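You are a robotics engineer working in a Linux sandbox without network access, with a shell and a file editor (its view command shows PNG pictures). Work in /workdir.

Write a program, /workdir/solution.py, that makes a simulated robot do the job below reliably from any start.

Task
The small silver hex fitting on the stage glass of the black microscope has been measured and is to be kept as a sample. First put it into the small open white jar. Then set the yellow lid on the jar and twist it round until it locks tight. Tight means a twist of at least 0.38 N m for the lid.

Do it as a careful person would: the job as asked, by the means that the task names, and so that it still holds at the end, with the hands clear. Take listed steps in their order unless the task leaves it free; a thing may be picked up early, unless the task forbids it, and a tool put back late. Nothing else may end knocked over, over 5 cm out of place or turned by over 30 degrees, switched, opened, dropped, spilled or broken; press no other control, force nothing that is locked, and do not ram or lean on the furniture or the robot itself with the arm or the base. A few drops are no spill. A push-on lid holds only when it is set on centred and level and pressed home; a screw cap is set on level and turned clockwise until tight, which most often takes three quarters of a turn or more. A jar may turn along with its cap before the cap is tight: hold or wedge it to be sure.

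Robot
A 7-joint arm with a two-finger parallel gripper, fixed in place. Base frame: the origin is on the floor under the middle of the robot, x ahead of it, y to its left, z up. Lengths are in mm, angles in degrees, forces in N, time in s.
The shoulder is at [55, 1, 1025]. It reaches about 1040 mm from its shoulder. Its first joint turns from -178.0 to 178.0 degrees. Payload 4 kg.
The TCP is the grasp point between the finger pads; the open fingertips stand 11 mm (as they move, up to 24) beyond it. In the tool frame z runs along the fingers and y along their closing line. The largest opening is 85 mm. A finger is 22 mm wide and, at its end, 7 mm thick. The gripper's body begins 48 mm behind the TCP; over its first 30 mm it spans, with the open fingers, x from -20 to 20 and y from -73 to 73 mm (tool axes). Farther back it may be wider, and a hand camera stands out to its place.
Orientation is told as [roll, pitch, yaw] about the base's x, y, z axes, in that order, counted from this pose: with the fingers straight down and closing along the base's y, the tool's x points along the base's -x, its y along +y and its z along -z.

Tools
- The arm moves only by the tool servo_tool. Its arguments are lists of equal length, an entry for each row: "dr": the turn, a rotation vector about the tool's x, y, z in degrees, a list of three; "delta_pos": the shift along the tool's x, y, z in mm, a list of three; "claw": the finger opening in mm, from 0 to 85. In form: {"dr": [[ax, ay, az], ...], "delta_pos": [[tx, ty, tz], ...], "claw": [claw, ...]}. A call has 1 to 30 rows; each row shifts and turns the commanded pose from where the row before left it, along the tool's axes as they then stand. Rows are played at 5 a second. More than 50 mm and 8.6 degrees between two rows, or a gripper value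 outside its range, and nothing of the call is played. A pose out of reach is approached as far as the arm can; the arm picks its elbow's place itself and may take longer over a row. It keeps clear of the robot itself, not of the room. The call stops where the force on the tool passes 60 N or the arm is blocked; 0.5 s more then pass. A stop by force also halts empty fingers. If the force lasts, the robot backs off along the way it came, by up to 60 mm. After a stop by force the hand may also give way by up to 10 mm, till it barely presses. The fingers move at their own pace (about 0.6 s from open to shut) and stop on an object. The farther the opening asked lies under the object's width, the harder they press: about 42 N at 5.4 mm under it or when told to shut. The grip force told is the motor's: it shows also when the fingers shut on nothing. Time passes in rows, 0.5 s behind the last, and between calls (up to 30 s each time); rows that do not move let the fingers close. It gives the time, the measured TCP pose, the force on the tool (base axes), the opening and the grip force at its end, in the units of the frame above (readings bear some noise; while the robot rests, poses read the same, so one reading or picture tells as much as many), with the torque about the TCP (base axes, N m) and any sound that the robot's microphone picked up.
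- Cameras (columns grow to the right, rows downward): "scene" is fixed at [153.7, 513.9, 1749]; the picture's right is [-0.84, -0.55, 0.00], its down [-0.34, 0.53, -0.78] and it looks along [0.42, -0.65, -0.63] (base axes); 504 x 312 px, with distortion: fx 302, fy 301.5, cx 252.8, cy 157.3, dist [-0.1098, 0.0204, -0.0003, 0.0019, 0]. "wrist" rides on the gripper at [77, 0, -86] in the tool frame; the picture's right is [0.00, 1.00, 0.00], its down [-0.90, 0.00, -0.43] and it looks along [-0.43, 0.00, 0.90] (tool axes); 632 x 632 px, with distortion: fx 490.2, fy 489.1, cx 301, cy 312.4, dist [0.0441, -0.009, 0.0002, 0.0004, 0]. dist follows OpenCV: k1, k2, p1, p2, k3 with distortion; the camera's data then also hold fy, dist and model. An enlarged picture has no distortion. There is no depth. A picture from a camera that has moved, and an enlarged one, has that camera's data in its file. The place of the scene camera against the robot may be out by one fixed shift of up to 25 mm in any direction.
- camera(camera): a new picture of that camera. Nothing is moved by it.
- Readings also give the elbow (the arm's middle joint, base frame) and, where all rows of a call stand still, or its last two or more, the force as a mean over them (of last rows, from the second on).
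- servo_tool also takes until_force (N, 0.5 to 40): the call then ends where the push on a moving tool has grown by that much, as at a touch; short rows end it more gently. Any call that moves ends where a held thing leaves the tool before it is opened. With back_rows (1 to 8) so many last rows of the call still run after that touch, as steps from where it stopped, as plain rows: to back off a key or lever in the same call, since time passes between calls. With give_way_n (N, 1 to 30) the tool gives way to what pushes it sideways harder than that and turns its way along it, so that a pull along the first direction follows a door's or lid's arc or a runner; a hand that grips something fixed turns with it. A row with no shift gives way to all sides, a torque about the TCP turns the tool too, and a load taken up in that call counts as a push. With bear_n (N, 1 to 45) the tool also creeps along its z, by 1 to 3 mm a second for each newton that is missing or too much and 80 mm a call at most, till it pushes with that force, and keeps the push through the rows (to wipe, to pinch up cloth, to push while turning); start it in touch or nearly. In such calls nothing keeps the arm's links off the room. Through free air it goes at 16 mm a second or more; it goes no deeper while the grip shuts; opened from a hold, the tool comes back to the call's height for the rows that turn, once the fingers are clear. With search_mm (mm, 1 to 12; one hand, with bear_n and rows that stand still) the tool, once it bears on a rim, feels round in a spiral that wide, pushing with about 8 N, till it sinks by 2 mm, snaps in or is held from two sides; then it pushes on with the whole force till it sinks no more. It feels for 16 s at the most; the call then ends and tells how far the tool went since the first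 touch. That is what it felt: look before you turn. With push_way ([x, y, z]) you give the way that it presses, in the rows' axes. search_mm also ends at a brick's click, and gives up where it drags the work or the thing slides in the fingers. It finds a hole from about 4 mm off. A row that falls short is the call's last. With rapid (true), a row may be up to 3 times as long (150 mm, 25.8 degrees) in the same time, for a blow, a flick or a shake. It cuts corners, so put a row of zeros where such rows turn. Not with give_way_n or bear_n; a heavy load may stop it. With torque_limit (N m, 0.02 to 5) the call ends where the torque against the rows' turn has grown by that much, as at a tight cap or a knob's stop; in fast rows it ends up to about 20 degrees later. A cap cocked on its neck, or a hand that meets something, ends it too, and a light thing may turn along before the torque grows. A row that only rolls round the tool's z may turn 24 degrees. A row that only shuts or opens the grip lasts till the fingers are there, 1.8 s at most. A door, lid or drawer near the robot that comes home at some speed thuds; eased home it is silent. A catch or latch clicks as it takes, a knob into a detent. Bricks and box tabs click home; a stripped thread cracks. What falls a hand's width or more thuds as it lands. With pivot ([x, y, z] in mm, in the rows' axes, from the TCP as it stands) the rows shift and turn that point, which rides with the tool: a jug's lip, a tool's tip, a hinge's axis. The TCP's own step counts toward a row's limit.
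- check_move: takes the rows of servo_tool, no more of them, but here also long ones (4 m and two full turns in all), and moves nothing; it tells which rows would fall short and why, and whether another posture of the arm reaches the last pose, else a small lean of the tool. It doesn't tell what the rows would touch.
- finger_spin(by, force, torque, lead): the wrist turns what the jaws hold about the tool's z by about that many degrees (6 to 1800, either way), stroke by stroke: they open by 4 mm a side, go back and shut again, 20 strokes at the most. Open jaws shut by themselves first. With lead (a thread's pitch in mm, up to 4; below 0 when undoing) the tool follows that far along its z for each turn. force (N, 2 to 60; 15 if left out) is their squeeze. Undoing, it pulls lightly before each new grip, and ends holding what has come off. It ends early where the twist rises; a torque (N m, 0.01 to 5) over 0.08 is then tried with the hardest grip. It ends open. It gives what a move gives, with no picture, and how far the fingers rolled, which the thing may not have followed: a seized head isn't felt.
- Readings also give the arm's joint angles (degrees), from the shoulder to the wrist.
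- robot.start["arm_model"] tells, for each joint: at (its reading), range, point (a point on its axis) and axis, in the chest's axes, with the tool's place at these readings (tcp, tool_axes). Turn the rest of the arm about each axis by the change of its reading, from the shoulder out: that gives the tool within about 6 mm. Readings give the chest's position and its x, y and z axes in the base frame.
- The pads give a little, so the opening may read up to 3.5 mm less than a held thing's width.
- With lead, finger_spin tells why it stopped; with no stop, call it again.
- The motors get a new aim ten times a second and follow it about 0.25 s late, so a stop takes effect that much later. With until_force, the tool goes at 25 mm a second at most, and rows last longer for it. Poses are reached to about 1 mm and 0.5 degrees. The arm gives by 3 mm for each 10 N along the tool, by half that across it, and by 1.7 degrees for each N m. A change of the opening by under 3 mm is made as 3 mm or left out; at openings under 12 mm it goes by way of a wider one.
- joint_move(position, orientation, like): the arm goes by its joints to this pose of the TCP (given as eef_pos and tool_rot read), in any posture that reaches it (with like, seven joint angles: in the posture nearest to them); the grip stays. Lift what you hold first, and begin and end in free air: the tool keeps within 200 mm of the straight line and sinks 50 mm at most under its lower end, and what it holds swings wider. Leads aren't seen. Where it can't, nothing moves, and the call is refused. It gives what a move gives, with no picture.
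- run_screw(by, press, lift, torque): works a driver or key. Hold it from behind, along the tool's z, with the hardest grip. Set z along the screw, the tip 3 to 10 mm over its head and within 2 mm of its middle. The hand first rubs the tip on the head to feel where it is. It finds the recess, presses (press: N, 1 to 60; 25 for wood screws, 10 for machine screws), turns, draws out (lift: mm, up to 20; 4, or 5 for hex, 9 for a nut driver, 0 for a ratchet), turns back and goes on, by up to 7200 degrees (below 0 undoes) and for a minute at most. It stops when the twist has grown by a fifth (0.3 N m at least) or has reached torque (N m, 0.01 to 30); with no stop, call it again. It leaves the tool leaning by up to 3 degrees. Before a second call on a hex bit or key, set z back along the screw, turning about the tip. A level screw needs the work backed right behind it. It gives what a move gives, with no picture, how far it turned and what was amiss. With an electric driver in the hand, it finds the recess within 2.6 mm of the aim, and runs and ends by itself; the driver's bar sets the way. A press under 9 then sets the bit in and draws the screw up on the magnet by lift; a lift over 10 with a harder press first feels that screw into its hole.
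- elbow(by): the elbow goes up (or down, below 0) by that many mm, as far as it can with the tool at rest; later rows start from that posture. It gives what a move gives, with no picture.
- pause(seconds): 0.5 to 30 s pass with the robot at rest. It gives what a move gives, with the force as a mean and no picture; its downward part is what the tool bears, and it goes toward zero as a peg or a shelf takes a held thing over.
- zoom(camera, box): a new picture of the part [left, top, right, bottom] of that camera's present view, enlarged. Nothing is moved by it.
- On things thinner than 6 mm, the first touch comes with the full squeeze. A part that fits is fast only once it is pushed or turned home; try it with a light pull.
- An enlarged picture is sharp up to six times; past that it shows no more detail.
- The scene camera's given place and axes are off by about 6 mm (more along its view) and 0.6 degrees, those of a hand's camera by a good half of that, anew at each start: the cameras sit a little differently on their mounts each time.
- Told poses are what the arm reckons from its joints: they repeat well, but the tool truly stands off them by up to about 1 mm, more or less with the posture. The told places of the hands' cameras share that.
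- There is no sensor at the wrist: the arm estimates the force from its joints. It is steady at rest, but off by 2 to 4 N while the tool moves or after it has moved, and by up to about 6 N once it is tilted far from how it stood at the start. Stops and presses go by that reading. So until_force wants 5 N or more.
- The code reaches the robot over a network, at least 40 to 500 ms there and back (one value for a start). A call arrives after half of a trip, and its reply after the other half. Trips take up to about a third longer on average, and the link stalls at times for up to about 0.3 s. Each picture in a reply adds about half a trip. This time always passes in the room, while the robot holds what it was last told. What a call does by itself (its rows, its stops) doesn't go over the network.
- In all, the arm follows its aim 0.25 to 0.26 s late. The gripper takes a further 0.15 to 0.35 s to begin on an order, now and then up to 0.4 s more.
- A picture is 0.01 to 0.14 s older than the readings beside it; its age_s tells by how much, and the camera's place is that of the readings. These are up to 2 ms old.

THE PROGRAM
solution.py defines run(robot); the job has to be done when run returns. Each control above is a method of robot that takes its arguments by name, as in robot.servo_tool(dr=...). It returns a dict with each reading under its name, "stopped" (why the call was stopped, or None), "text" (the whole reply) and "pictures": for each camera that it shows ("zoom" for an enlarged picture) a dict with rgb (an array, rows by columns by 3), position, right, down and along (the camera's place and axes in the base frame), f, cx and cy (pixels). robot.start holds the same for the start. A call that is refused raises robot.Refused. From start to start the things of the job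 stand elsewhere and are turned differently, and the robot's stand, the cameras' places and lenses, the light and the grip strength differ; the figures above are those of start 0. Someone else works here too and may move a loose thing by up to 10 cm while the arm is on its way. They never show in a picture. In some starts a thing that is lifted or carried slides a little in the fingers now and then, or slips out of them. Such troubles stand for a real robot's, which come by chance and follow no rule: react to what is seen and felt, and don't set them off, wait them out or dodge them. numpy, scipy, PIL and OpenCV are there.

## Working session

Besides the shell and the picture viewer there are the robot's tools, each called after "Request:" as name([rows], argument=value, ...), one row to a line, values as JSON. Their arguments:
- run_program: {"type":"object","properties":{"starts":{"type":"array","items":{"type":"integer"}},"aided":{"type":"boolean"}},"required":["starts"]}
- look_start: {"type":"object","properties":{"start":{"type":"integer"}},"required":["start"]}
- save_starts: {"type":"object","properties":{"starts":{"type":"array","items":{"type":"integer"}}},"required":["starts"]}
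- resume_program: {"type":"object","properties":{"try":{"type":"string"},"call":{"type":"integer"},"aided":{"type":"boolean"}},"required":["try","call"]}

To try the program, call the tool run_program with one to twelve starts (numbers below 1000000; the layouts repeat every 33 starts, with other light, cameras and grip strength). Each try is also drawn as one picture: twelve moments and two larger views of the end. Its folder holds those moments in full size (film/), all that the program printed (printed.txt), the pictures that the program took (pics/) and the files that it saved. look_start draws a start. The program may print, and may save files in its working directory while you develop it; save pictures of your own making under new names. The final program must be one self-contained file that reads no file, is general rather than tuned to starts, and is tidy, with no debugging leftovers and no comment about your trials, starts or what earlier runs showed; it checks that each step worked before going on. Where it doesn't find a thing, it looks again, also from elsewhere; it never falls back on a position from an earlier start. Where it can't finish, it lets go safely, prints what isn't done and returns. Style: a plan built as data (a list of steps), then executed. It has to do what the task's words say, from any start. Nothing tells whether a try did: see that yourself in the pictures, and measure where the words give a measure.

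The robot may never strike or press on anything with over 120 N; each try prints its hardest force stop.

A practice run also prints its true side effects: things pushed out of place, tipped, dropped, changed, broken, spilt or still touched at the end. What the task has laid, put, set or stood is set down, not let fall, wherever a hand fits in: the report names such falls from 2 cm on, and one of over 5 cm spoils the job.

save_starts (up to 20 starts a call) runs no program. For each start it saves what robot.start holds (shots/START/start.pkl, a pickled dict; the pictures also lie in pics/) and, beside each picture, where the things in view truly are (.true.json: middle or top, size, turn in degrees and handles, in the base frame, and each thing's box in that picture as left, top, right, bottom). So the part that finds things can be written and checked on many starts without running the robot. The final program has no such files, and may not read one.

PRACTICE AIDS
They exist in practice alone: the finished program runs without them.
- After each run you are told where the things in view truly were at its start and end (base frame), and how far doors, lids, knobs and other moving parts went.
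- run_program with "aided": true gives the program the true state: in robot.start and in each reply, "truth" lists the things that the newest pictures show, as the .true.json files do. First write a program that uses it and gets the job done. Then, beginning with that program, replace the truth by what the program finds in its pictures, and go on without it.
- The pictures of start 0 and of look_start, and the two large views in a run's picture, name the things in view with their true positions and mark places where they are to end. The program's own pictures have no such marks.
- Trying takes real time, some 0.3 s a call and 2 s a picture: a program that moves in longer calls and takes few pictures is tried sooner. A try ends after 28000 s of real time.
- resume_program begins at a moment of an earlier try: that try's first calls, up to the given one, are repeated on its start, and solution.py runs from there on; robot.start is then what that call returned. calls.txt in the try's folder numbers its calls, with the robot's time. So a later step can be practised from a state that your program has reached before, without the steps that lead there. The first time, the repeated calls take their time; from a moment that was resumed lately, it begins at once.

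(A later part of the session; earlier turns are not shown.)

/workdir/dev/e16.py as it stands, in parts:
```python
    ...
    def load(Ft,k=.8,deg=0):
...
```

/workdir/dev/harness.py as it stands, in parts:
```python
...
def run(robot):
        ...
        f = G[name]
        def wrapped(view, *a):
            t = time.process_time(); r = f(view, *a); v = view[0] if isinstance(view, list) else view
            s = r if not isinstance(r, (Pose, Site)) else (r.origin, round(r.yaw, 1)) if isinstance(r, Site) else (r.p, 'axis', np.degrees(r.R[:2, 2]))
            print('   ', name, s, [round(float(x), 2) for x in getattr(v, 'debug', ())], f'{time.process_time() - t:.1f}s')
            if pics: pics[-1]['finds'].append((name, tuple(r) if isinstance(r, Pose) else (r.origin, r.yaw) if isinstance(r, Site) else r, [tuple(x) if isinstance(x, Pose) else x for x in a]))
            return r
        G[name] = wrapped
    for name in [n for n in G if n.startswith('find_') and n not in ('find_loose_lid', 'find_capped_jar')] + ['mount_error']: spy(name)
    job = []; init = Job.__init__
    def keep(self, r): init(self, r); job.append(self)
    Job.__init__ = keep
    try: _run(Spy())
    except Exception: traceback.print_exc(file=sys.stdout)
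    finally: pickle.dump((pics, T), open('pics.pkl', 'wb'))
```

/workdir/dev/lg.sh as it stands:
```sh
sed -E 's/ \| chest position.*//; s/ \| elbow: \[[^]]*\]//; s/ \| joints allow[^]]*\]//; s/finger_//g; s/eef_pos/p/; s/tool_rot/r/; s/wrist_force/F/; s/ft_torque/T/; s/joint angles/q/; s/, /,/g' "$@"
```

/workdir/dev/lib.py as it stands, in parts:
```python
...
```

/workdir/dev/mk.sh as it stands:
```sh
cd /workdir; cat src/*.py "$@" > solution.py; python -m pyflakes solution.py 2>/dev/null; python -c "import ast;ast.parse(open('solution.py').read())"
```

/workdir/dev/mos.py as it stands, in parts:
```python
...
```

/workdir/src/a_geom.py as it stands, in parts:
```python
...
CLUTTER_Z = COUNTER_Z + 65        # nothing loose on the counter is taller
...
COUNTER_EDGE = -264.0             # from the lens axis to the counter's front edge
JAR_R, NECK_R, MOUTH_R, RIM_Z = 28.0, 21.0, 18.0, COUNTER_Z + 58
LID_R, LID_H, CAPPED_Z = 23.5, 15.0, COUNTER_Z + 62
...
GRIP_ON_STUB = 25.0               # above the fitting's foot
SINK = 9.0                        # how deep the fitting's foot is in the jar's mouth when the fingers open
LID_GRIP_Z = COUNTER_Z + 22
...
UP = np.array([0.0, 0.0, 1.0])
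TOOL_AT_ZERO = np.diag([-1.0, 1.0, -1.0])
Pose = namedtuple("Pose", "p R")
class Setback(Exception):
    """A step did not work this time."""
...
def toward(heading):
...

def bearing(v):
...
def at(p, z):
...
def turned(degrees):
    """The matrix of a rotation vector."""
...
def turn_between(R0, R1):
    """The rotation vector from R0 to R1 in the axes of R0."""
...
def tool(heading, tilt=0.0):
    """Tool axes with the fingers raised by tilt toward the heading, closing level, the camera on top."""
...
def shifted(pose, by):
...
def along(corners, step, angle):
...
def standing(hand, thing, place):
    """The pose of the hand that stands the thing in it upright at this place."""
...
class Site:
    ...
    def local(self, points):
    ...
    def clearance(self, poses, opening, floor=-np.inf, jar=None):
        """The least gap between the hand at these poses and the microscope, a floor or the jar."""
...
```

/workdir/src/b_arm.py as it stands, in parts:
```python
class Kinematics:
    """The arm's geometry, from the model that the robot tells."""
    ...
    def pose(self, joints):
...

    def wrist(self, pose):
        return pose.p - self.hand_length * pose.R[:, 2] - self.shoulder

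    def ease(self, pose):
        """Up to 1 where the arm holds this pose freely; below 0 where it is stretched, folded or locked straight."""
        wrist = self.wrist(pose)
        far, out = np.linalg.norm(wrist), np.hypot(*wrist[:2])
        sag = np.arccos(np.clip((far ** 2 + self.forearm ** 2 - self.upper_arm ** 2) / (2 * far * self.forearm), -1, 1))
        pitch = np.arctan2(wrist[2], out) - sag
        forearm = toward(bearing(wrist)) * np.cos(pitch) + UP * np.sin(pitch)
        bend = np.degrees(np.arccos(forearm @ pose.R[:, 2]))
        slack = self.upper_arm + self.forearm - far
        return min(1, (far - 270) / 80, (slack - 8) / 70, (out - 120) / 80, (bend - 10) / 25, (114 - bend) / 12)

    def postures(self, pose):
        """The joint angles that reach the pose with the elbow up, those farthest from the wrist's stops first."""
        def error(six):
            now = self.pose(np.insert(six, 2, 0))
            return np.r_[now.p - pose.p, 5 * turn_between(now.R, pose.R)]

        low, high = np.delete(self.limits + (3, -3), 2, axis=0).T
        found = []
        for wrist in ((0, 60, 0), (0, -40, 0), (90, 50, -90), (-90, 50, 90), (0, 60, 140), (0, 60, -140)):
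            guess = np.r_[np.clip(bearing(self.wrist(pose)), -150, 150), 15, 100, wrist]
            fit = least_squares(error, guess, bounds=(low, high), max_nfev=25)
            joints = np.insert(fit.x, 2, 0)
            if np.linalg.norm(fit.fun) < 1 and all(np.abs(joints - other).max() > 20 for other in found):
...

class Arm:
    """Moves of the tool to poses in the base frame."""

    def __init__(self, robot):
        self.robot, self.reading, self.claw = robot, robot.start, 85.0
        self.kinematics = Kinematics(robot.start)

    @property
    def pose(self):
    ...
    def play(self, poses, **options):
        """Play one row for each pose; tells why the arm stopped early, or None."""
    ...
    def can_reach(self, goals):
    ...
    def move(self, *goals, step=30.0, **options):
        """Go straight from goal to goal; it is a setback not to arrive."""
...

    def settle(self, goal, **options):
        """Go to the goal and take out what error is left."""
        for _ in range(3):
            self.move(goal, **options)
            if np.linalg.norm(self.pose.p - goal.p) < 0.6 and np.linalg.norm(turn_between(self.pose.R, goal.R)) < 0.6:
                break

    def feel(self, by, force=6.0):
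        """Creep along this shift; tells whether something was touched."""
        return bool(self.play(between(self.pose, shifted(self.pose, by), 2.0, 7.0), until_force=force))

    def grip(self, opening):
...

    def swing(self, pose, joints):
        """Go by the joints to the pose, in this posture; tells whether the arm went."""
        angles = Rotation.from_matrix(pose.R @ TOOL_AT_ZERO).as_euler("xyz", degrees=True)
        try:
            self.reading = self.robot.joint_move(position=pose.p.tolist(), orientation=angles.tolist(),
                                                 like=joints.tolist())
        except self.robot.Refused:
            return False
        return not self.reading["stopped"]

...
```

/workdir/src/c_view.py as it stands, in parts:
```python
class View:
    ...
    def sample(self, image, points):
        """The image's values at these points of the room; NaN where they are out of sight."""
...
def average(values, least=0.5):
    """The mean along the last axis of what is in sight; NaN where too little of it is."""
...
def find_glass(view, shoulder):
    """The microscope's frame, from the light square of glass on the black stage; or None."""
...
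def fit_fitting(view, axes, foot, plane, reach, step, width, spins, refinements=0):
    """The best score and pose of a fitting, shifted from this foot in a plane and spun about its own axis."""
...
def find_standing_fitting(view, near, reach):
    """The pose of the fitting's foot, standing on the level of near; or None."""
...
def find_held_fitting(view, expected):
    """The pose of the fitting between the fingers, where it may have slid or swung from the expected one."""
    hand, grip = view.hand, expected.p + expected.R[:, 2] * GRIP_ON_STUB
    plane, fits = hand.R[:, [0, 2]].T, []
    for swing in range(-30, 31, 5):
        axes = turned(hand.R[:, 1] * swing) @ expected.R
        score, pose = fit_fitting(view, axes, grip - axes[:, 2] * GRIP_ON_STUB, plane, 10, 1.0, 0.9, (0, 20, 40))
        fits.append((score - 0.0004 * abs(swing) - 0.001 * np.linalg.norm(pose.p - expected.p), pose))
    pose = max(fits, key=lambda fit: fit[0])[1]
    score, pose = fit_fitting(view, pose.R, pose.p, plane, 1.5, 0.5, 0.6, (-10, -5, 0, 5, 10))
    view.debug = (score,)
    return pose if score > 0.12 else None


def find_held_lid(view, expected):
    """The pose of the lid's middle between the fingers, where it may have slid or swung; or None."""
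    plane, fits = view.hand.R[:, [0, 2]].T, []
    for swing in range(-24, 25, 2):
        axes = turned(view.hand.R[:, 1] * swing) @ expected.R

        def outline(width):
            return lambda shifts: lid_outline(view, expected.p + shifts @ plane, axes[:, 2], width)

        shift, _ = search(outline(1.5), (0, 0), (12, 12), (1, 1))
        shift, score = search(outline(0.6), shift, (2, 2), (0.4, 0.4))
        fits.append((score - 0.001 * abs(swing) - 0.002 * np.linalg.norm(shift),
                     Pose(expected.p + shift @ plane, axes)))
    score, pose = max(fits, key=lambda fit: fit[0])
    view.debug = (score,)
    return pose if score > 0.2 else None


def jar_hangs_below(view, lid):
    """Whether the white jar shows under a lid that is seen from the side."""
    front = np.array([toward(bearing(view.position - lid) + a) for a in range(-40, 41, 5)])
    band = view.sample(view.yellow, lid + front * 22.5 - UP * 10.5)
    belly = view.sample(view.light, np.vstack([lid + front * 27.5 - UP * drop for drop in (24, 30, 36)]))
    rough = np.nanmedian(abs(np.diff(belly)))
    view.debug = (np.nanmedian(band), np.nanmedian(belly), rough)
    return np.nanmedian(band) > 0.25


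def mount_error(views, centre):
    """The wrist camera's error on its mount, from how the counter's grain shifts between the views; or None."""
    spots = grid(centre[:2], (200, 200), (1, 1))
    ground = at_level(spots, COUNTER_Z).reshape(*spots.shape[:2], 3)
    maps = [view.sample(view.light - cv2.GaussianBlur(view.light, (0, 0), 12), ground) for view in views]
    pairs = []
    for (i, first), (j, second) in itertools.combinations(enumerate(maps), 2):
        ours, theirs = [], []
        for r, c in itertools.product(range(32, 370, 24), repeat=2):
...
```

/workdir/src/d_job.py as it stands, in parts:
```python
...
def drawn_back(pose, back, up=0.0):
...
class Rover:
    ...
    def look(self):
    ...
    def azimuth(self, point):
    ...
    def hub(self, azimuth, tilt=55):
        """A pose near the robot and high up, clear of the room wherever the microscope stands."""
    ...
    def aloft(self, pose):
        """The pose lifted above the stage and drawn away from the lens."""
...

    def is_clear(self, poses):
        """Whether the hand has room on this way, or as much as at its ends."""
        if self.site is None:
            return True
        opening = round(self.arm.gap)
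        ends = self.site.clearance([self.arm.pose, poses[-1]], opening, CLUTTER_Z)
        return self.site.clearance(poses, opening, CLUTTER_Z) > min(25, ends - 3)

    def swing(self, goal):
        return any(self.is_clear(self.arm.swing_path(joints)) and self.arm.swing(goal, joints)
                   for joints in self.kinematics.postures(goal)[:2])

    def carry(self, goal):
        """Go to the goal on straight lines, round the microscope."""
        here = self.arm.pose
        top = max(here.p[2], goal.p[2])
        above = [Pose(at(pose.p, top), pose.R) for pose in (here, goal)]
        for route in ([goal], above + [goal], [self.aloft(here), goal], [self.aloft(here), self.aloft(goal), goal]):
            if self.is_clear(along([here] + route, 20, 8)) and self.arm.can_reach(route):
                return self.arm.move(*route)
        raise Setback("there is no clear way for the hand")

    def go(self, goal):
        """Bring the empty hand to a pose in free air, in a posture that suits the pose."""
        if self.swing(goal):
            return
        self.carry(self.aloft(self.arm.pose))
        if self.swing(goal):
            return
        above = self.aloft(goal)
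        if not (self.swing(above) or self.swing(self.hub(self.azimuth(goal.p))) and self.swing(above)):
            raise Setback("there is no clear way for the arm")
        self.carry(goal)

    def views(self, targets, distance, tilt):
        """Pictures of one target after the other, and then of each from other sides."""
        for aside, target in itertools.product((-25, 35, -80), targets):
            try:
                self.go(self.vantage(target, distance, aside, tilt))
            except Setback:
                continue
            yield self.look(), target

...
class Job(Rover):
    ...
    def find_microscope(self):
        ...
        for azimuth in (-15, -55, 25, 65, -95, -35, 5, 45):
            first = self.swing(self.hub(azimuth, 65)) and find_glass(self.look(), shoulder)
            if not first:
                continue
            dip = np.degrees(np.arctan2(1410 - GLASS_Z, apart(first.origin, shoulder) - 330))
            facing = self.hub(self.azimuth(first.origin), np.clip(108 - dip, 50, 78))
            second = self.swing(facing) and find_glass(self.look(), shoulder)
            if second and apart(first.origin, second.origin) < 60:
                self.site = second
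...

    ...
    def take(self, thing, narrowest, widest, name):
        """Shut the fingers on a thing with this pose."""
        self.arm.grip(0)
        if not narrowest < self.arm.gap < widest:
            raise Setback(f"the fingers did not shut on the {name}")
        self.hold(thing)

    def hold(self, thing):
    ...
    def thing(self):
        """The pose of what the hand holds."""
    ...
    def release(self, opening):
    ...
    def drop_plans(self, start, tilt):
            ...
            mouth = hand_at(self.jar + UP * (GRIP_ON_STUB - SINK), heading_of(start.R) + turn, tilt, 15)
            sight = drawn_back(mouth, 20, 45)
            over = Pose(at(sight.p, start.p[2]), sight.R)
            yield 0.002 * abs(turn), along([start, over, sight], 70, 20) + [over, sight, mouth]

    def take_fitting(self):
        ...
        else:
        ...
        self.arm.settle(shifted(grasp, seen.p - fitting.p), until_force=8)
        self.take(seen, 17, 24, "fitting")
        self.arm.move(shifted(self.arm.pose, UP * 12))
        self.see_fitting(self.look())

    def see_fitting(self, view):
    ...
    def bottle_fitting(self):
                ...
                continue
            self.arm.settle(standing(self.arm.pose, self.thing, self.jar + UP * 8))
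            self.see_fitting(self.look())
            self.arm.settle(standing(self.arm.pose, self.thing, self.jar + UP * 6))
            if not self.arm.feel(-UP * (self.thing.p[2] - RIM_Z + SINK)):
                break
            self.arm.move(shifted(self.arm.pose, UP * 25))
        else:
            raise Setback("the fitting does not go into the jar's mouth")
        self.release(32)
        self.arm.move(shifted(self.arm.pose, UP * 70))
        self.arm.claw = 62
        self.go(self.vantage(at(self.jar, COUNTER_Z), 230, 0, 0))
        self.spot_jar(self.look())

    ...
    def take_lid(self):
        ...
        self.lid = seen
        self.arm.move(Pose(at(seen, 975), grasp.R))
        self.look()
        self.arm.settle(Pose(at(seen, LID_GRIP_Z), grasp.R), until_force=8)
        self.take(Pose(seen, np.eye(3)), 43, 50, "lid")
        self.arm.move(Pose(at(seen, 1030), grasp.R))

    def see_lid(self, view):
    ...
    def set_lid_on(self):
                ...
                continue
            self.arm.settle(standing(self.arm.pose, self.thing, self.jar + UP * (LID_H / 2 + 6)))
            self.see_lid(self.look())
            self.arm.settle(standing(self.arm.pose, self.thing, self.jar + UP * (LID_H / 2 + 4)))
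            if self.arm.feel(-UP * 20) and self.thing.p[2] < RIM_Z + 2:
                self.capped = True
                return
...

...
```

```bash
cd /workdir && for r in 010 011; do echo "## $r"; grep -h "^\[(" runs/${r}_start0/log.txt | cut -c1-200; done; sed -n 1,12p runs/010_start0/log.txt | sh dev/lg.sh | cut -c1-170
```

```text
## 010
[('hex', [483.0, 137.0, 990.0], -180.0, 1, [975.0, 1005.0], None), ('yel', [479.0, 144.0, 943.0], 160.0, 0, [914.0, 972.0], None), ('lid', [550.0, 220.0, 921.0], -90.0, 0, [914.0, 929.0], None)]
[('hex', [483.0, 137.0, 987.0], -180.0, 0, [972.0, 1002.0], None), ('yel', [479.0, 144.0, 943.0], 160.0, 0, [914.0, 972.0], None), ('lid', [550.0, 220.0, 921.0], -90.0, 0, [914.0, 929.0], None)]
[('hex', [464.0, 163.0, 933.0], -157.0, 0, [918.0, 948.0], None), ('yel', [469.0, 156.0, 943.0], 164.0, 0, [914.0, 972.0], None), ('lid', [550.0, 220.0, 921.0], -90.0, 0, [914.0, 929.0], None)]
[('yel', [469.0, 156.0, 943.0], 164.0, 0, [914.0, 972.0], None), ('lid', [551.0, 221.0, 1012.0], -90.0, 0, [1005.0, 1020.0], None)]
[('hex', [464.0, 163.0, 933.0], -157.0, 0, [918.0, 948.0], None), ('yel', [469.0, 156.0, 943.0], 164.0, 0, [914.0, 972.0], None), ('lid', [478.0, 144.0, 995.0], 10.0, 1, [987.0, 1003.0], None)]
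## 011
[('hex', [464.0, 163.0, 933.0], -157.0, 0, [918.0, 948.0], None), ('yel', [469.0, 156.0, 943.0], 164.0, 0, [914.0, 972.0], None), ('lid', [469.0, 157.0, 989.0], 60.0, 1, [981.0, 997.0], None)]
[('hex', [465.0, 164.0, 933.0], -157.0, 0, [918.0, 948.0], None), ('yel', [470.0, 156.0, 943.0], 164.0, 0, [914.0, 972.0], None), ('lid', [470.0, 156.0, 971.0], 60.0, 0, [963.0, 978.0], None)]
[('hex', [466.0, 165.0, 933.0], -160.0, 0, [918.0, 948.0], None), ('yel', [471.0, 157.0, 943.0], 161.0, 0, [914.0, 972.0], None), ('lid', [471.0, 157.0, 970.0], 23.0, 0, [963.0, 978.0], None)]
[('hex', [467.0, 165.0, 933.0], -160.0, 0, [918.0, 948.0], None), ('yel', [471.0, 157.0, 943.0], 160.0, 0, [914.0, 972.0], None), ('lid', [471.0, 157.0, 970.0], -14.0, 0, [962.0, 977.0], None)]
[('hex', [467.0, 165.0, 933.0], -161.0, 0, [918.0, 948.0], None), ('yel', [471.0, 157.0, 943.0], 160.0, 0, [914.0, 972.0], None), ('lid', [471.0, 157.0, 969.0], -52.0, 0, [962.0, 977.0], None)]
[('hex', [468.0, 165.0, 933.0], -162.0, 0, [918.0, 948.0], None), ('yel', [472.0, 157.0, 943.0], 159.0, 0, [914.0, 972.0], None), ('lid', [472.0, 157.0, 969.0], -90.0, 0, [961.0, 977.0], None)]
[('hex', [468.0, 165.0, 933.0], -163.0, 0, [918.0, 948.0], None), ('yel', [472.0, 157.0, 943.0], 158.0, 0, [913.0, 972.0], None), ('lid', [472.0, 157.0, 969.0], -127.0, 0, [961.0, 976.0], None)]
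[('hex', [468.0, 165.0, 933.0], -164.0, 1, [918.0, 948.0], None), ('yel', [472.0, 157.0, 943.0], 157.0, 1, [913.0, 972.0], None), ('lid', [472.0, 157.0, 968.0], -165.0, 1, [960.0, 976.0], None)]
[('hex', [471.0, 164.0, 933.0], -172.0, 1, [917.0, 948.0], None), ('yel', [473.0, 156.0, 943.0], 149.0, 1, [913.0, 972.0], None), ('lid', [473.0, 156.0, 968.0], 158.0, 1, [960.0, 976.0], None)]
[('hex', [476.0, 164.0, 933.0], 151.0, 0, [918.0, 948.0], None), ('yel', [473.0, 155.0, 943.0], 112.0, 0, [913.0, 972.0], None), ('lid', [473.0, 155.0, 968.0], 121.0, 1, [960.0, 976.0], None)]
dict_keys(['stopped','text','t','p','r','F','T','gap','force','q','elbow','chest position','chest axes','taken','truth','pictures','arm_model'])
t: 28.8 | p: [559.3,150.4,1149.5] | r: [-0.2,62.9,114.7] | F: [1.4,0.0,0.1] | T: [0.16,0.36,-0.29] | gap: 20.0 | force: 42.1 | q: [-104.0,-59.2,-91.0,65.9,-1.6,80.1,-71.9
t: 30.2 | p: [473.9,156.1,1028.9] | r: [-0.4,63.1,114.6] | F: [0.3,-0.1,-0.8] | T: [-0.16,0.23,-0.18] | gap: 20.0 | force: 42.0 | q: [-89.4,-66.5,-92.8,88.9,-4.6,69.3,-81
t: 31.1 | p: [473.9,156.4,1008.7] | r: [-0.3,63.0,114.6] | F: [0.2,-1.5,-0.7] | T: [-0.03,0.15,0.12] | gap: 20.0 | force: 41.9 | q: [-89.5,-68.3,-93.8,89.9,-6.0,68.0,-82.
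[('hex',[483.0,137.0,990.0],-180.0,1,[975.0,1005.0],None),('yel',[479.0,144.0,943.0],160.0,0,[914.0,972.0],None),('lid',[550.0,220.0,921.0],-90.0,0,[914.0,929.0],None)]
t: 32.6 | p: [474.2,156.2,1005.4] | r: [-0.4,63.0,114.5] | F: [1.3,-0.3,1.1] | T: [-0.2,0.22,0.01] | gap: 20.0 | force: 41.9 | q: [-89.5,-68.6,-93.9,90.1,-6.3,67.8,-82.6]
[('hex',[483.0,137.0,987.0],-180.0,0,[972.0,1002.0],None),('yel',[479.0,144.0,943.0],160.0,0,[914.0,972.0],None),('lid',[550.0,220.0,921.0],-90.0,0,[914.0,929.0],None)]
t: 34.3 | p: [474.1,156.5,1005.5] | r: [0.3,63.0,115.2] | F: [2.0,-1.3,-0.1] | mean force: [1.79,-1.03,0.17] | T: [-0.25,0.23,-0.08] | gap: 26.0 | force: 0.1 | q: [-89.6,
[('hex',[464.0,163.0,933.0],-157.0,0,[918.0,948.0],None),('yel',[469.0,156.0,943.0],164.0,0,[914.0,972.0],None),('lid',[550.0,220.0,921.0],-90.0,0,[914.0,929.0],None)]
t: 35.7 | p: [473.6,155.9,1106.0] | r: [0.2,62.9,115.2] | F: [0.5,-0.3,-0.5] | T: [-0.22,0.25,-0.23] | gap: 26.0 | force: 0.0 | q: [-89.6,-60.6,-88.4,82.7,-0.6,75.6,-76.5
t: 37.0 | p: [473.3,156.0,1105.5] | r: [0.2,63.0,115.2] | F: [1.4,-0.5,-0.2] | mean force: [1.32,-0.47,-0.43] | T: [-0.23,0.29,-0.23] | gap: 65.1 | force: 0.0 | q: [-89.6
t: 45.8 | p: [549.9,219.9,1078.7] | r: [-0.1,0.1,-159.9] | F: [1.0,-1.2,0.4] | T: [0.05,0.12,-0.1] | gap: 65.1 | force: 0.0 | q: [23.1,31.9,-1.8,57.0,0.9,91.0,-4.5]
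```

```bash
cd /workdir && python - <<'E'
b=open('src/b_arm.py').read()
old=b[b.index('    def wrist(self'):b.index('class Arm')]
new='''    def wrist(self, pose):
        return pose.p - self.hand_length * pose.R[:, 2] - self.shoulder

    def posture(self, pose):
        """The joint angles that reach the pose with the elbow up and the wrist bent forward."""
        wrist, upper, fore = self.wrist(pose), self.upper_arm, self.forearm
        elbow = np.arccos(np.clip((wrist @ wrist - upper ** 2 - fore ** 2) / (2 * upper * fore), -1, 1))
        lean = np.arctan2(np.hypot(*wrist[:2]), wrist[2]) - np.arctan2(fore * np.sin(elbow), upper + fore * np.cos(elbow))
        lean, elbow = np.degrees([lean, elbow])
        hand = (turned(UP * bearing(wrist)) @ turned((0, lean + elbow, 0))).T @ pose.R
        return np.array([bearing(wrist), lean, 0, elbow, -bearing(hand[:, 2]), np.degrees(np.arccos(hand[2, 2])),
                         bearing(hand[2])])

    def ease(self, pose):
        """Up to 1 where the arm holds this pose freely; below 0 where it is stretched, folded or locked straight."""
        wrist, joints = self.wrist(pose), self.posture(pose)
        slack = self.upper_arm + self.forearm - np.linalg.norm(wrist)
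        spare = np.minimum(joints - self.limits[:, 0], self.limits[:, 1] - joints).min()
        return min(1, (slack - 8) / 70, (np.hypot(*wrist[:2]) - 100) / 80, (joints[5] - 10) / 25, (spare - 3) / 12)

    def path(self, start, end):
        """The tool's poses while the joints turn evenly from one posture to another."""
        return [self.pose(joints) for joints in np.linspace(start, end, 25)]


'''
b=b.replace(old,new)
old=b[b.index('    def settle'):b.index('    def feel')]
new='''    def settle(self, goal, **options):
        """Go to the goal, and once more if much error is left."""
        self.move(goal, **options)
        if np.linalg.norm(self.pose.p - goal.p) > 1.2 or np.linalg.norm(turn_between(self.pose.R, goal.R)) > 1:
            self.move(goal, **options)

'''
b=b.replace(old,new)
old=b[b.index('    def swing(self'):]
new='''    def swing(self, pose):
        """Go by the joints to the pose."""
        angles = Rotation.from_matrix(pose.R @ TOOL_AT_ZERO).as_euler("xyz", degrees=True)
        self.reading = self.robot.joint_move(position=pose.p.tolist(), orientation=angles.tolist(),
                                             like=self.kinematics.posture(pose).tolist())
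        if self.reading["stopped"]:
            raise Setback(f"the arm did not get there ({self.reading['stopped']})")
'''
b=b.replace(old,new)
open('src/b_arm.py','w').write(b)
E
python - <<'E'
exec(open('/workdir/dev/lib.py').read())
for s in (0,2,22):
  k=Kinematics(pickle.load(open(f'shots/{s}/start.pkl','rb')))
  for p,h,t in (((537,238,1094),-39.3,35),((586,200,1105),80,15),((573,148,1098),-104,0),((658,-227,1171),-41,65),((465,155,1011),-41,65)):
    P=Pose(np.array(p,float),tool(h,t)); q=k.posture(P); f=k.pose(q); print(q.round(),(f.p-P.p).round(1),turn_between(f.R,P.R).round(1),round(k.ease(P),2))
E
```

```text
[ 46.  25.   0.  75.  36.  79. -92.] [-1.   0.8 -0.3] [-0.  0.  0.] 1
[ 13.  30.   0.  57. -14.  87.  67.] [-0.3  1.3  0.1] [-0. -0.  0.] 1
[  16.   32.    0.   54.   -0.   94. -120.] [-0.5  1.3 -0. ] [0. 0. 0.] 1
[ -6.  14.   0. 100.  82.  31. -97.] [-0.1  1.1 -0.4] [-0.  0.  0.] 0.85
[  60.   29.    0.  115.   66.   77. -143.] [-1.2  0.2 -0.3] [0. 0. 0.] 1
[ 46.  25.   0.  75.  36.  79. -92.] [-1.1  0.8 -0.2] [-0.  0. -0.] 1
[ 13.  30.   0.  57. -14.  87.  67.] [-0.6  1.1  0.2] [ 0. -0. -0.] 1
[  16.   32.    0.   54.   -0.   94. -120.] [-0.5  1.2  0.1] [-0.  0. -0.] 1
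[ -6.  14.   0. 100.  82.  31. -97.] [-0.2  1.  -0.4] [-0.  0. -0.] 0.85
[  60.   29.    0.  115.   66.   77. -143.] [-1.2  0.2 -0.2] [ 0.  0. -0.] 1
[ 46.  25.   0.  75.  36.  79. -92.] [-1.   0.8 -0.1] [ 0.  0. -0.] 1
[ 13.  30.   0.  57. -14.  87.  67.] [-0.4  1.3  0.1] [-0. -0. -0.] 1
[  16.   32.    0.   54.   -0.   94. -120.] [-0.5  1.3  0. ] [ 0.  0. -0.] 1
[ -6.  14.   0. 100.  82.  31. -97.] [-0.1  1.2 -0.3] [ 0.  0. -0.] 0.85
[  60.   29.    0.  115.   66.   77. -143.] [-1.2  0.3 -0.1] [ 0.  0. -0.] 1
```

```bash
cd /workdir && python - <<'E'
s=open('src/d_job.py').read()
old=s[s.index('    def is_clear'):s.index('    def views')]
new='''    def is_clear(self, poses):
        """Whether the hand has room on this way, or as much as at its ends."""
        opening = round(self.arm.gap)
        ends = self.site.clearance([poses[0], poses[-1]], opening, CLUTTER_Z)
        return self.site.clearance(poses, opening, CLUTTER_Z) > min(25, ends - 3)

    def can_swing(self, start, end):
        """Whether turning the joints evenly takes the hand on a clear and fairly straight way."""
        path = self.kinematics.path(start, end)
        points = np.array([pose.p for pose in path])
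        line = np.linspace(points[0], points[-1], 50)
        stray = np.linalg.norm(points[:, None] - line, axis=-1).min(1).max()
        return stray < 150 and points[:, 2].min() > line[:, 2].min() - 30 and self.is_clear(path)

    def go(self, goal):
        """Bring the empty hand to a pose in free air by the joints, round the microscope."""
        here = self.arm.pose
        up, over = self.aloft(here), self.aloft(goal)
        hubs = [self.hub(self.azimuth(pose.p)) for pose in (here, goal)]
        for route in ([goal], [over, goal], [up, goal], [up, over, goal], [up, hubs[1], goal],
                      [up, hubs[0], over, goal], [up, *hubs, over, goal]):
            postures = [self.arm.joints] + [self.kinematics.posture(pose) for pose in route]
            if (all(pose in hubs or self.kinematics.ease(pose) > -0.1 for pose in route)
                    and all(map(self.can_swing, postures, postures[1:]))):
                for pose in route:
                    self.arm.swing(pose)
                return
        raise Setback("there is no clear way for the arm")

    def carry(self, goal):
        """Take what the hand holds to a pose in free air on straight lines, round the microscope."""
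        here = self.arm.pose
        top = max(here.p[2], goal.p[2])
        above = [Pose(at(pose.p, top), pose.R) for pose in (here, goal)]
        for route in ([goal], above + [goal], [self.aloft(here), self.aloft(goal), goal]):
            if self.is_clear(along([here] + route, 20, 8)) and self.arm.can_reach(route):
                return self.arm.move(*route)
        raise Setback("there is no clear way for the hand")

'''
new=new.replace('''            if (all(pose in hubs or self.kinematics.ease(pose) > -0.1 for pose in route)
                    and all(map(self.can_swing, postures, postures[1:]))):
''','''            if all(map(self.kinematics.reaches, route)) and all(map(self.can_swing, postures, postures[1:])):
''')
s=s.replace(old,new)
s=s.replace('''            first = self.swing(self.hub(azimuth, 65)) and find_glass(self.look(), shoulder)
            if not first:
                continue
''','''            self.arm.swing(self.hub(azimuth, 65))
            first = find_glass(self.look(), shoulder)
            if not first:
                continue
''').replace('''            facing = self.hub(self.azimuth(first.origin), np.clip(108 - dip, 50, 78))
            second = self.swing(facing) and find_glass(self.look(), shoulder)
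''','''            self.arm.swing(self.hub(self.azimuth(first.origin), np.clip(108 - dip, 50, 75)))
            second = find_glass(self.look(), shoulder)
''')
s=s.replace('''            sight = drawn_back(mouth, 20, 45)
            over = Pose(at(sight.p, start.p[2]), sight.R)
            yield 0.002 * abs(turn), along([start, over, sight], 70, 20) + [over, sight, mouth]''','''            sight = drawn_back(mouth, 90, 30)
            over = Pose(at(sight.p, start.p[2]), sight.R)
            cost = 0.002 * abs(turn) + 0.01 * max(0, COUNTER_EDGE + 20 - self.site.local(sight.p)[0])
            yield cost, along([start, over, sight], 70, 20) + [over, sight, mouth]''')
s=s.replace('''        self.take(seen, 17, 24, "fitting")
        self.arm.move(shifted(self.arm.pose, UP * 12))
''','''        self.take(seen, 17, 24, "fitting")
        self.hold(find_standing_fitting(self.look(), seen.p, 4) or seen)
        self.arm.move(shifted(self.arm.pose, UP * 12))
''')
s=s.replace('''            self.arm.settle(standing(self.arm.pose, self.thing, self.jar + UP * 8))
            self.see_fitting(self.look())
            self.arm.settle(standing(self.arm.pose, self.thing, self.jar + UP * 6))
            if not self.arm.feel(-UP * (self.thing.p[2] - RIM_Z + SINK)):
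                break
''','''            self.arm.move(standing(self.arm.pose, self.thing, self.jar + UP * 12))
            view = self.look()
            self.see_fitting(view)
            self.arm.settle(standing(self.arm.pose, self.thing, self.jar + UP * 4))
            if jar_shows(view, self.jar) and not self.arm.feel(-UP * (self.thing.p[2] - RIM_Z + SINK)):
                break
''')
s=s.replace('''        self.release(32)
        self.arm.move(shifted(self.arm.pose, UP * 70))
        self.arm.claw = 62
''','''        self.release(32)
        self.look()
        self.arm.claw = 62
        self.arm.move(shifted(self.arm.pose, UP * 70))
''')
s=s.replace('''            self.arm.settle(standing(self.arm.pose, self.thing, self.jar + UP * (LID_H / 2 + 6)))
            self.see_lid(self.look())
            self.arm.settle(standing(self.arm.pose, self.thing, self.jar + UP * (LID_H / 2 + 4)))
            if self.arm.feel(-UP * 20) and self.thing.p[2] < RIM_Z + 2:
''','''            self.arm.move(standing(self.arm.pose, self.thing, self.jar + UP * (LID_H / 2 + 12)))
            self.see_lid(self.look())
            self.arm.settle(standing(self.arm.pose, self.thing, self.jar + UP * (LID_H / 2 + 3)))
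            touched = self.arm.feel(-UP * 20)
            if touched and self.thing.p[2] > RIM_Z + 2:
                self.arm.play([self.arm.pose] * 3, bear_n=10, search_mm=3)
            if touched and self.thing.p[2] < RIM_Z + 2:
''')
s=s.replace('''        self.arm.move(Pose(at(seen, 975), grasp.R))
        self.look()
        self.arm.settle(Pose(at(seen, LID_GRIP_Z), grasp.R), until_force=8)
        self.take(Pose(seen, np.eye(3)), 43, 50, "lid")
''','''        self.arm.move(Pose(at(seen, 975), grasp.R))
        self.arm.settle(Pose(at(seen, LID_GRIP_Z), grasp.R), until_force=8)
        self.take(Pose(seen, np.eye(3)), 43, 50, "lid")
        self.look()
''')
s=s.replace('''        """Shut the fingers on a thing with this pose."""
        self.arm.grip(0)
        if not narrowest < self.arm.gap < widest:
            raise Setback(f"the fingers did not shut on the {name}")
        self.hold(thing)
''','''        """Shut the fingers on a thing with this pose; they push it to the middle between them."""
        self.arm.grip(0)
        if not narrowest < self.arm.gap < widest:
            raise Setback(f"the fingers did not shut on the {name}")
        across = self.arm.pose.R[:, 1]
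        self.hold(shifted(thing, across * (across @ (self.arm.pose.p - thing.p))))
''')
open('src/d_job.py','w').write(s)
b=open('src/b_arm.py').read()
b=b.replace('''    def ease(self''','''    def reaches(self, pose):
        joints = self.posture(pose)
        return joints[3] > 15 and np.all((self.limits[:, 0] + 2 < joints) & (joints < self.limits[:, 1] - 2))

    def ease(self''')
open('src/b_arm.py','w').write(b)
c=open('src/c_view.py').read()
old=c[c.index('def jar_hangs_below'):c.index('def mount_error')]
new='''def jar_shows(view, rim):
    """Whether the jar's orange band shows where it would be with its rim there."""
    front = np.array([toward(bearing(view.position - rim) + a) for a in range(-40, 41, 5)])
    band = max(average(view.sample(view.yellow, rim + front * 22.5 - UP * drop), 0.2) for drop in range(10, 19))
    view.debug = (band,)
    return band > 0.3


'''
c=c.replace(old,new)
c=c.replace('''        score, pose = fit_fitting(view, axes, grip - axes[:, 2] * GRIP_ON_STUB, plane, 10, 1.0, 0.9, (0, 20, 40))
        fits.append((score - 0.0004 * abs(swing) - 0.001 * np.linalg.norm(pose.p - expected.p), pose))
    pose = max(fits, key=lambda fit: fit[0])[1]
''','''        for reach in (2, 10):
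            score, pose = fit_fitting(view, axes, grip - axes[:, 2] * GRIP_ON_STUB, plane, reach, 1.0, 0.9, (0,))
            fits.append((score - 0.002 * abs(swing) - 0.003 * np.linalg.norm(pose.p - expected.p), pose))
    pose = max(fits, key=lambda fit: fit[0])[1]
''')
c=c.replace("score - 0.001 * abs(swing) - 0.002 * np.linalg.norm(shift)","score - 0.01 * abs(swing) - 0.01 * np.linalg.norm(shift)")
open('src/c_view.py','w').write(c)
h=open('dev/harness.py').read()
h=h.replace("+ ['mount_error']","+ ['mount_error', 'jar_shows']")
open('dev/harness.py','w').write(h)
E
cat > dev/l.sh <<'E'
# l.sh run [pattern]: compact log
f=$(ls -d /workdir/runs/*$1 | tail -1)/log.txt
grep -v " rest<" $f | sed -E 's/ q \[[^]]*\]//; s/stops so far: [0-9]+, the hardest at [0-9]+ N//; s/stopped in row [0-9]+: the force on the tool changed.*/TOUCH/; s/array//g; s/np.float64//; s/ +/ /g; s/\[ /[/g; s/(servo|joint) //; s/ \| / /' | grep -E "${2:-.}" | cut -c1-${3:-175}
E
sh dev/mk.sh dev/harness.py
```

```text
(no output)
```

Request:
run_program(starts=[0], aided=true)

```text
start 0: the program ran to its end; ended at 347 s after 217 calls; force stops 0; side effects: none; picture: runs/027_start0/film.png
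truly, at the start (base frame, mm): hex fitting middle [668.0, -235.0, 1155.0], turned 179.0 degrees; yellow-lidded specimen jar middle [479.0, 144.0, 943.0], turned 160.0 degrees; measuring microscope lamp dial middle [541.0, -90.0, 978.0], turned to 180.0 degrees (shut 0.0, open 180.0); lid middle [550.0, 220.0, 921.0], turned -90.0 degrees; measuring microscope stage middle [690.0, -201.0, 1114.0], slid to 0.0 (shut -20.0, open 20.0); measuring microscope cross slide middle [689.0, -200.0, 1062.0], slid to 0.0 (shut -20.0, open 20.0)
truly, at the end (base frame, mm): yellow-lidded specimen jar middle [480.0, 142.0, 943.0], turned 11.0 degrees; lid middle [480.0, 142.0, 968.0], turned -146.0 degrees; measuring microscope lamp dial middle [541.0, -90.0, 978.0], turned to 180.0 degrees (shut 0.0, open 180.0); micrometer case middle [650.0, 420.0, 926.0], turned -90.0 degrees; outside micrometer middle [650.0, 415.0, 935.0], turned -90.0 degrees; third counter unit shallow drawer middle [630.0, 155.0, 766.0], slid to 0.0 (shut 0.0, open 394.0); instrument case middle [850.0, 340.0, 927.0], turned -93.0 degrees
truly, parts that move: measuring microscope lamp dial turns from 0 (shut) to 180 (open) degrees: 180 at the start, 180 to 180 on the way, 180 at the end; measuring microscope stage slides from -20 (shut) to 20 (open) mm: 0 at the start, 0 to 0 on the way, 0 at the end; measuring microscope cross slide slides from -20 (shut) to 20 (open) mm: 0 at the start, 0 to 0 on the way, 0 at the end; measuring microscope head slides from 0 (shut) to 40 (open) mm: 10 at the start, 10 to 10 on the way, 10 at the end; measuring microscope front feed screw turns from -3600 (shut) to 3600 (open) degrees: 0 at the start, 0 to 0 on the way, 0 at the end; third counter unit shallow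 drawer slides from 0 (shut) to 394 (open) mm: 0 at the start, 0 to 0 on the way, 0 at the end; measuring microscope side feed screw turns from -3600 (shut) to 3600 (open) degrees: 0 at the start, 0 to 0 on the way, 0 at the end; fourth counter unit shallow drawer slides from 0 (shut) to 394 (open) mm: 0 at the start, 0 to 0 on the way, 0 at the end
```

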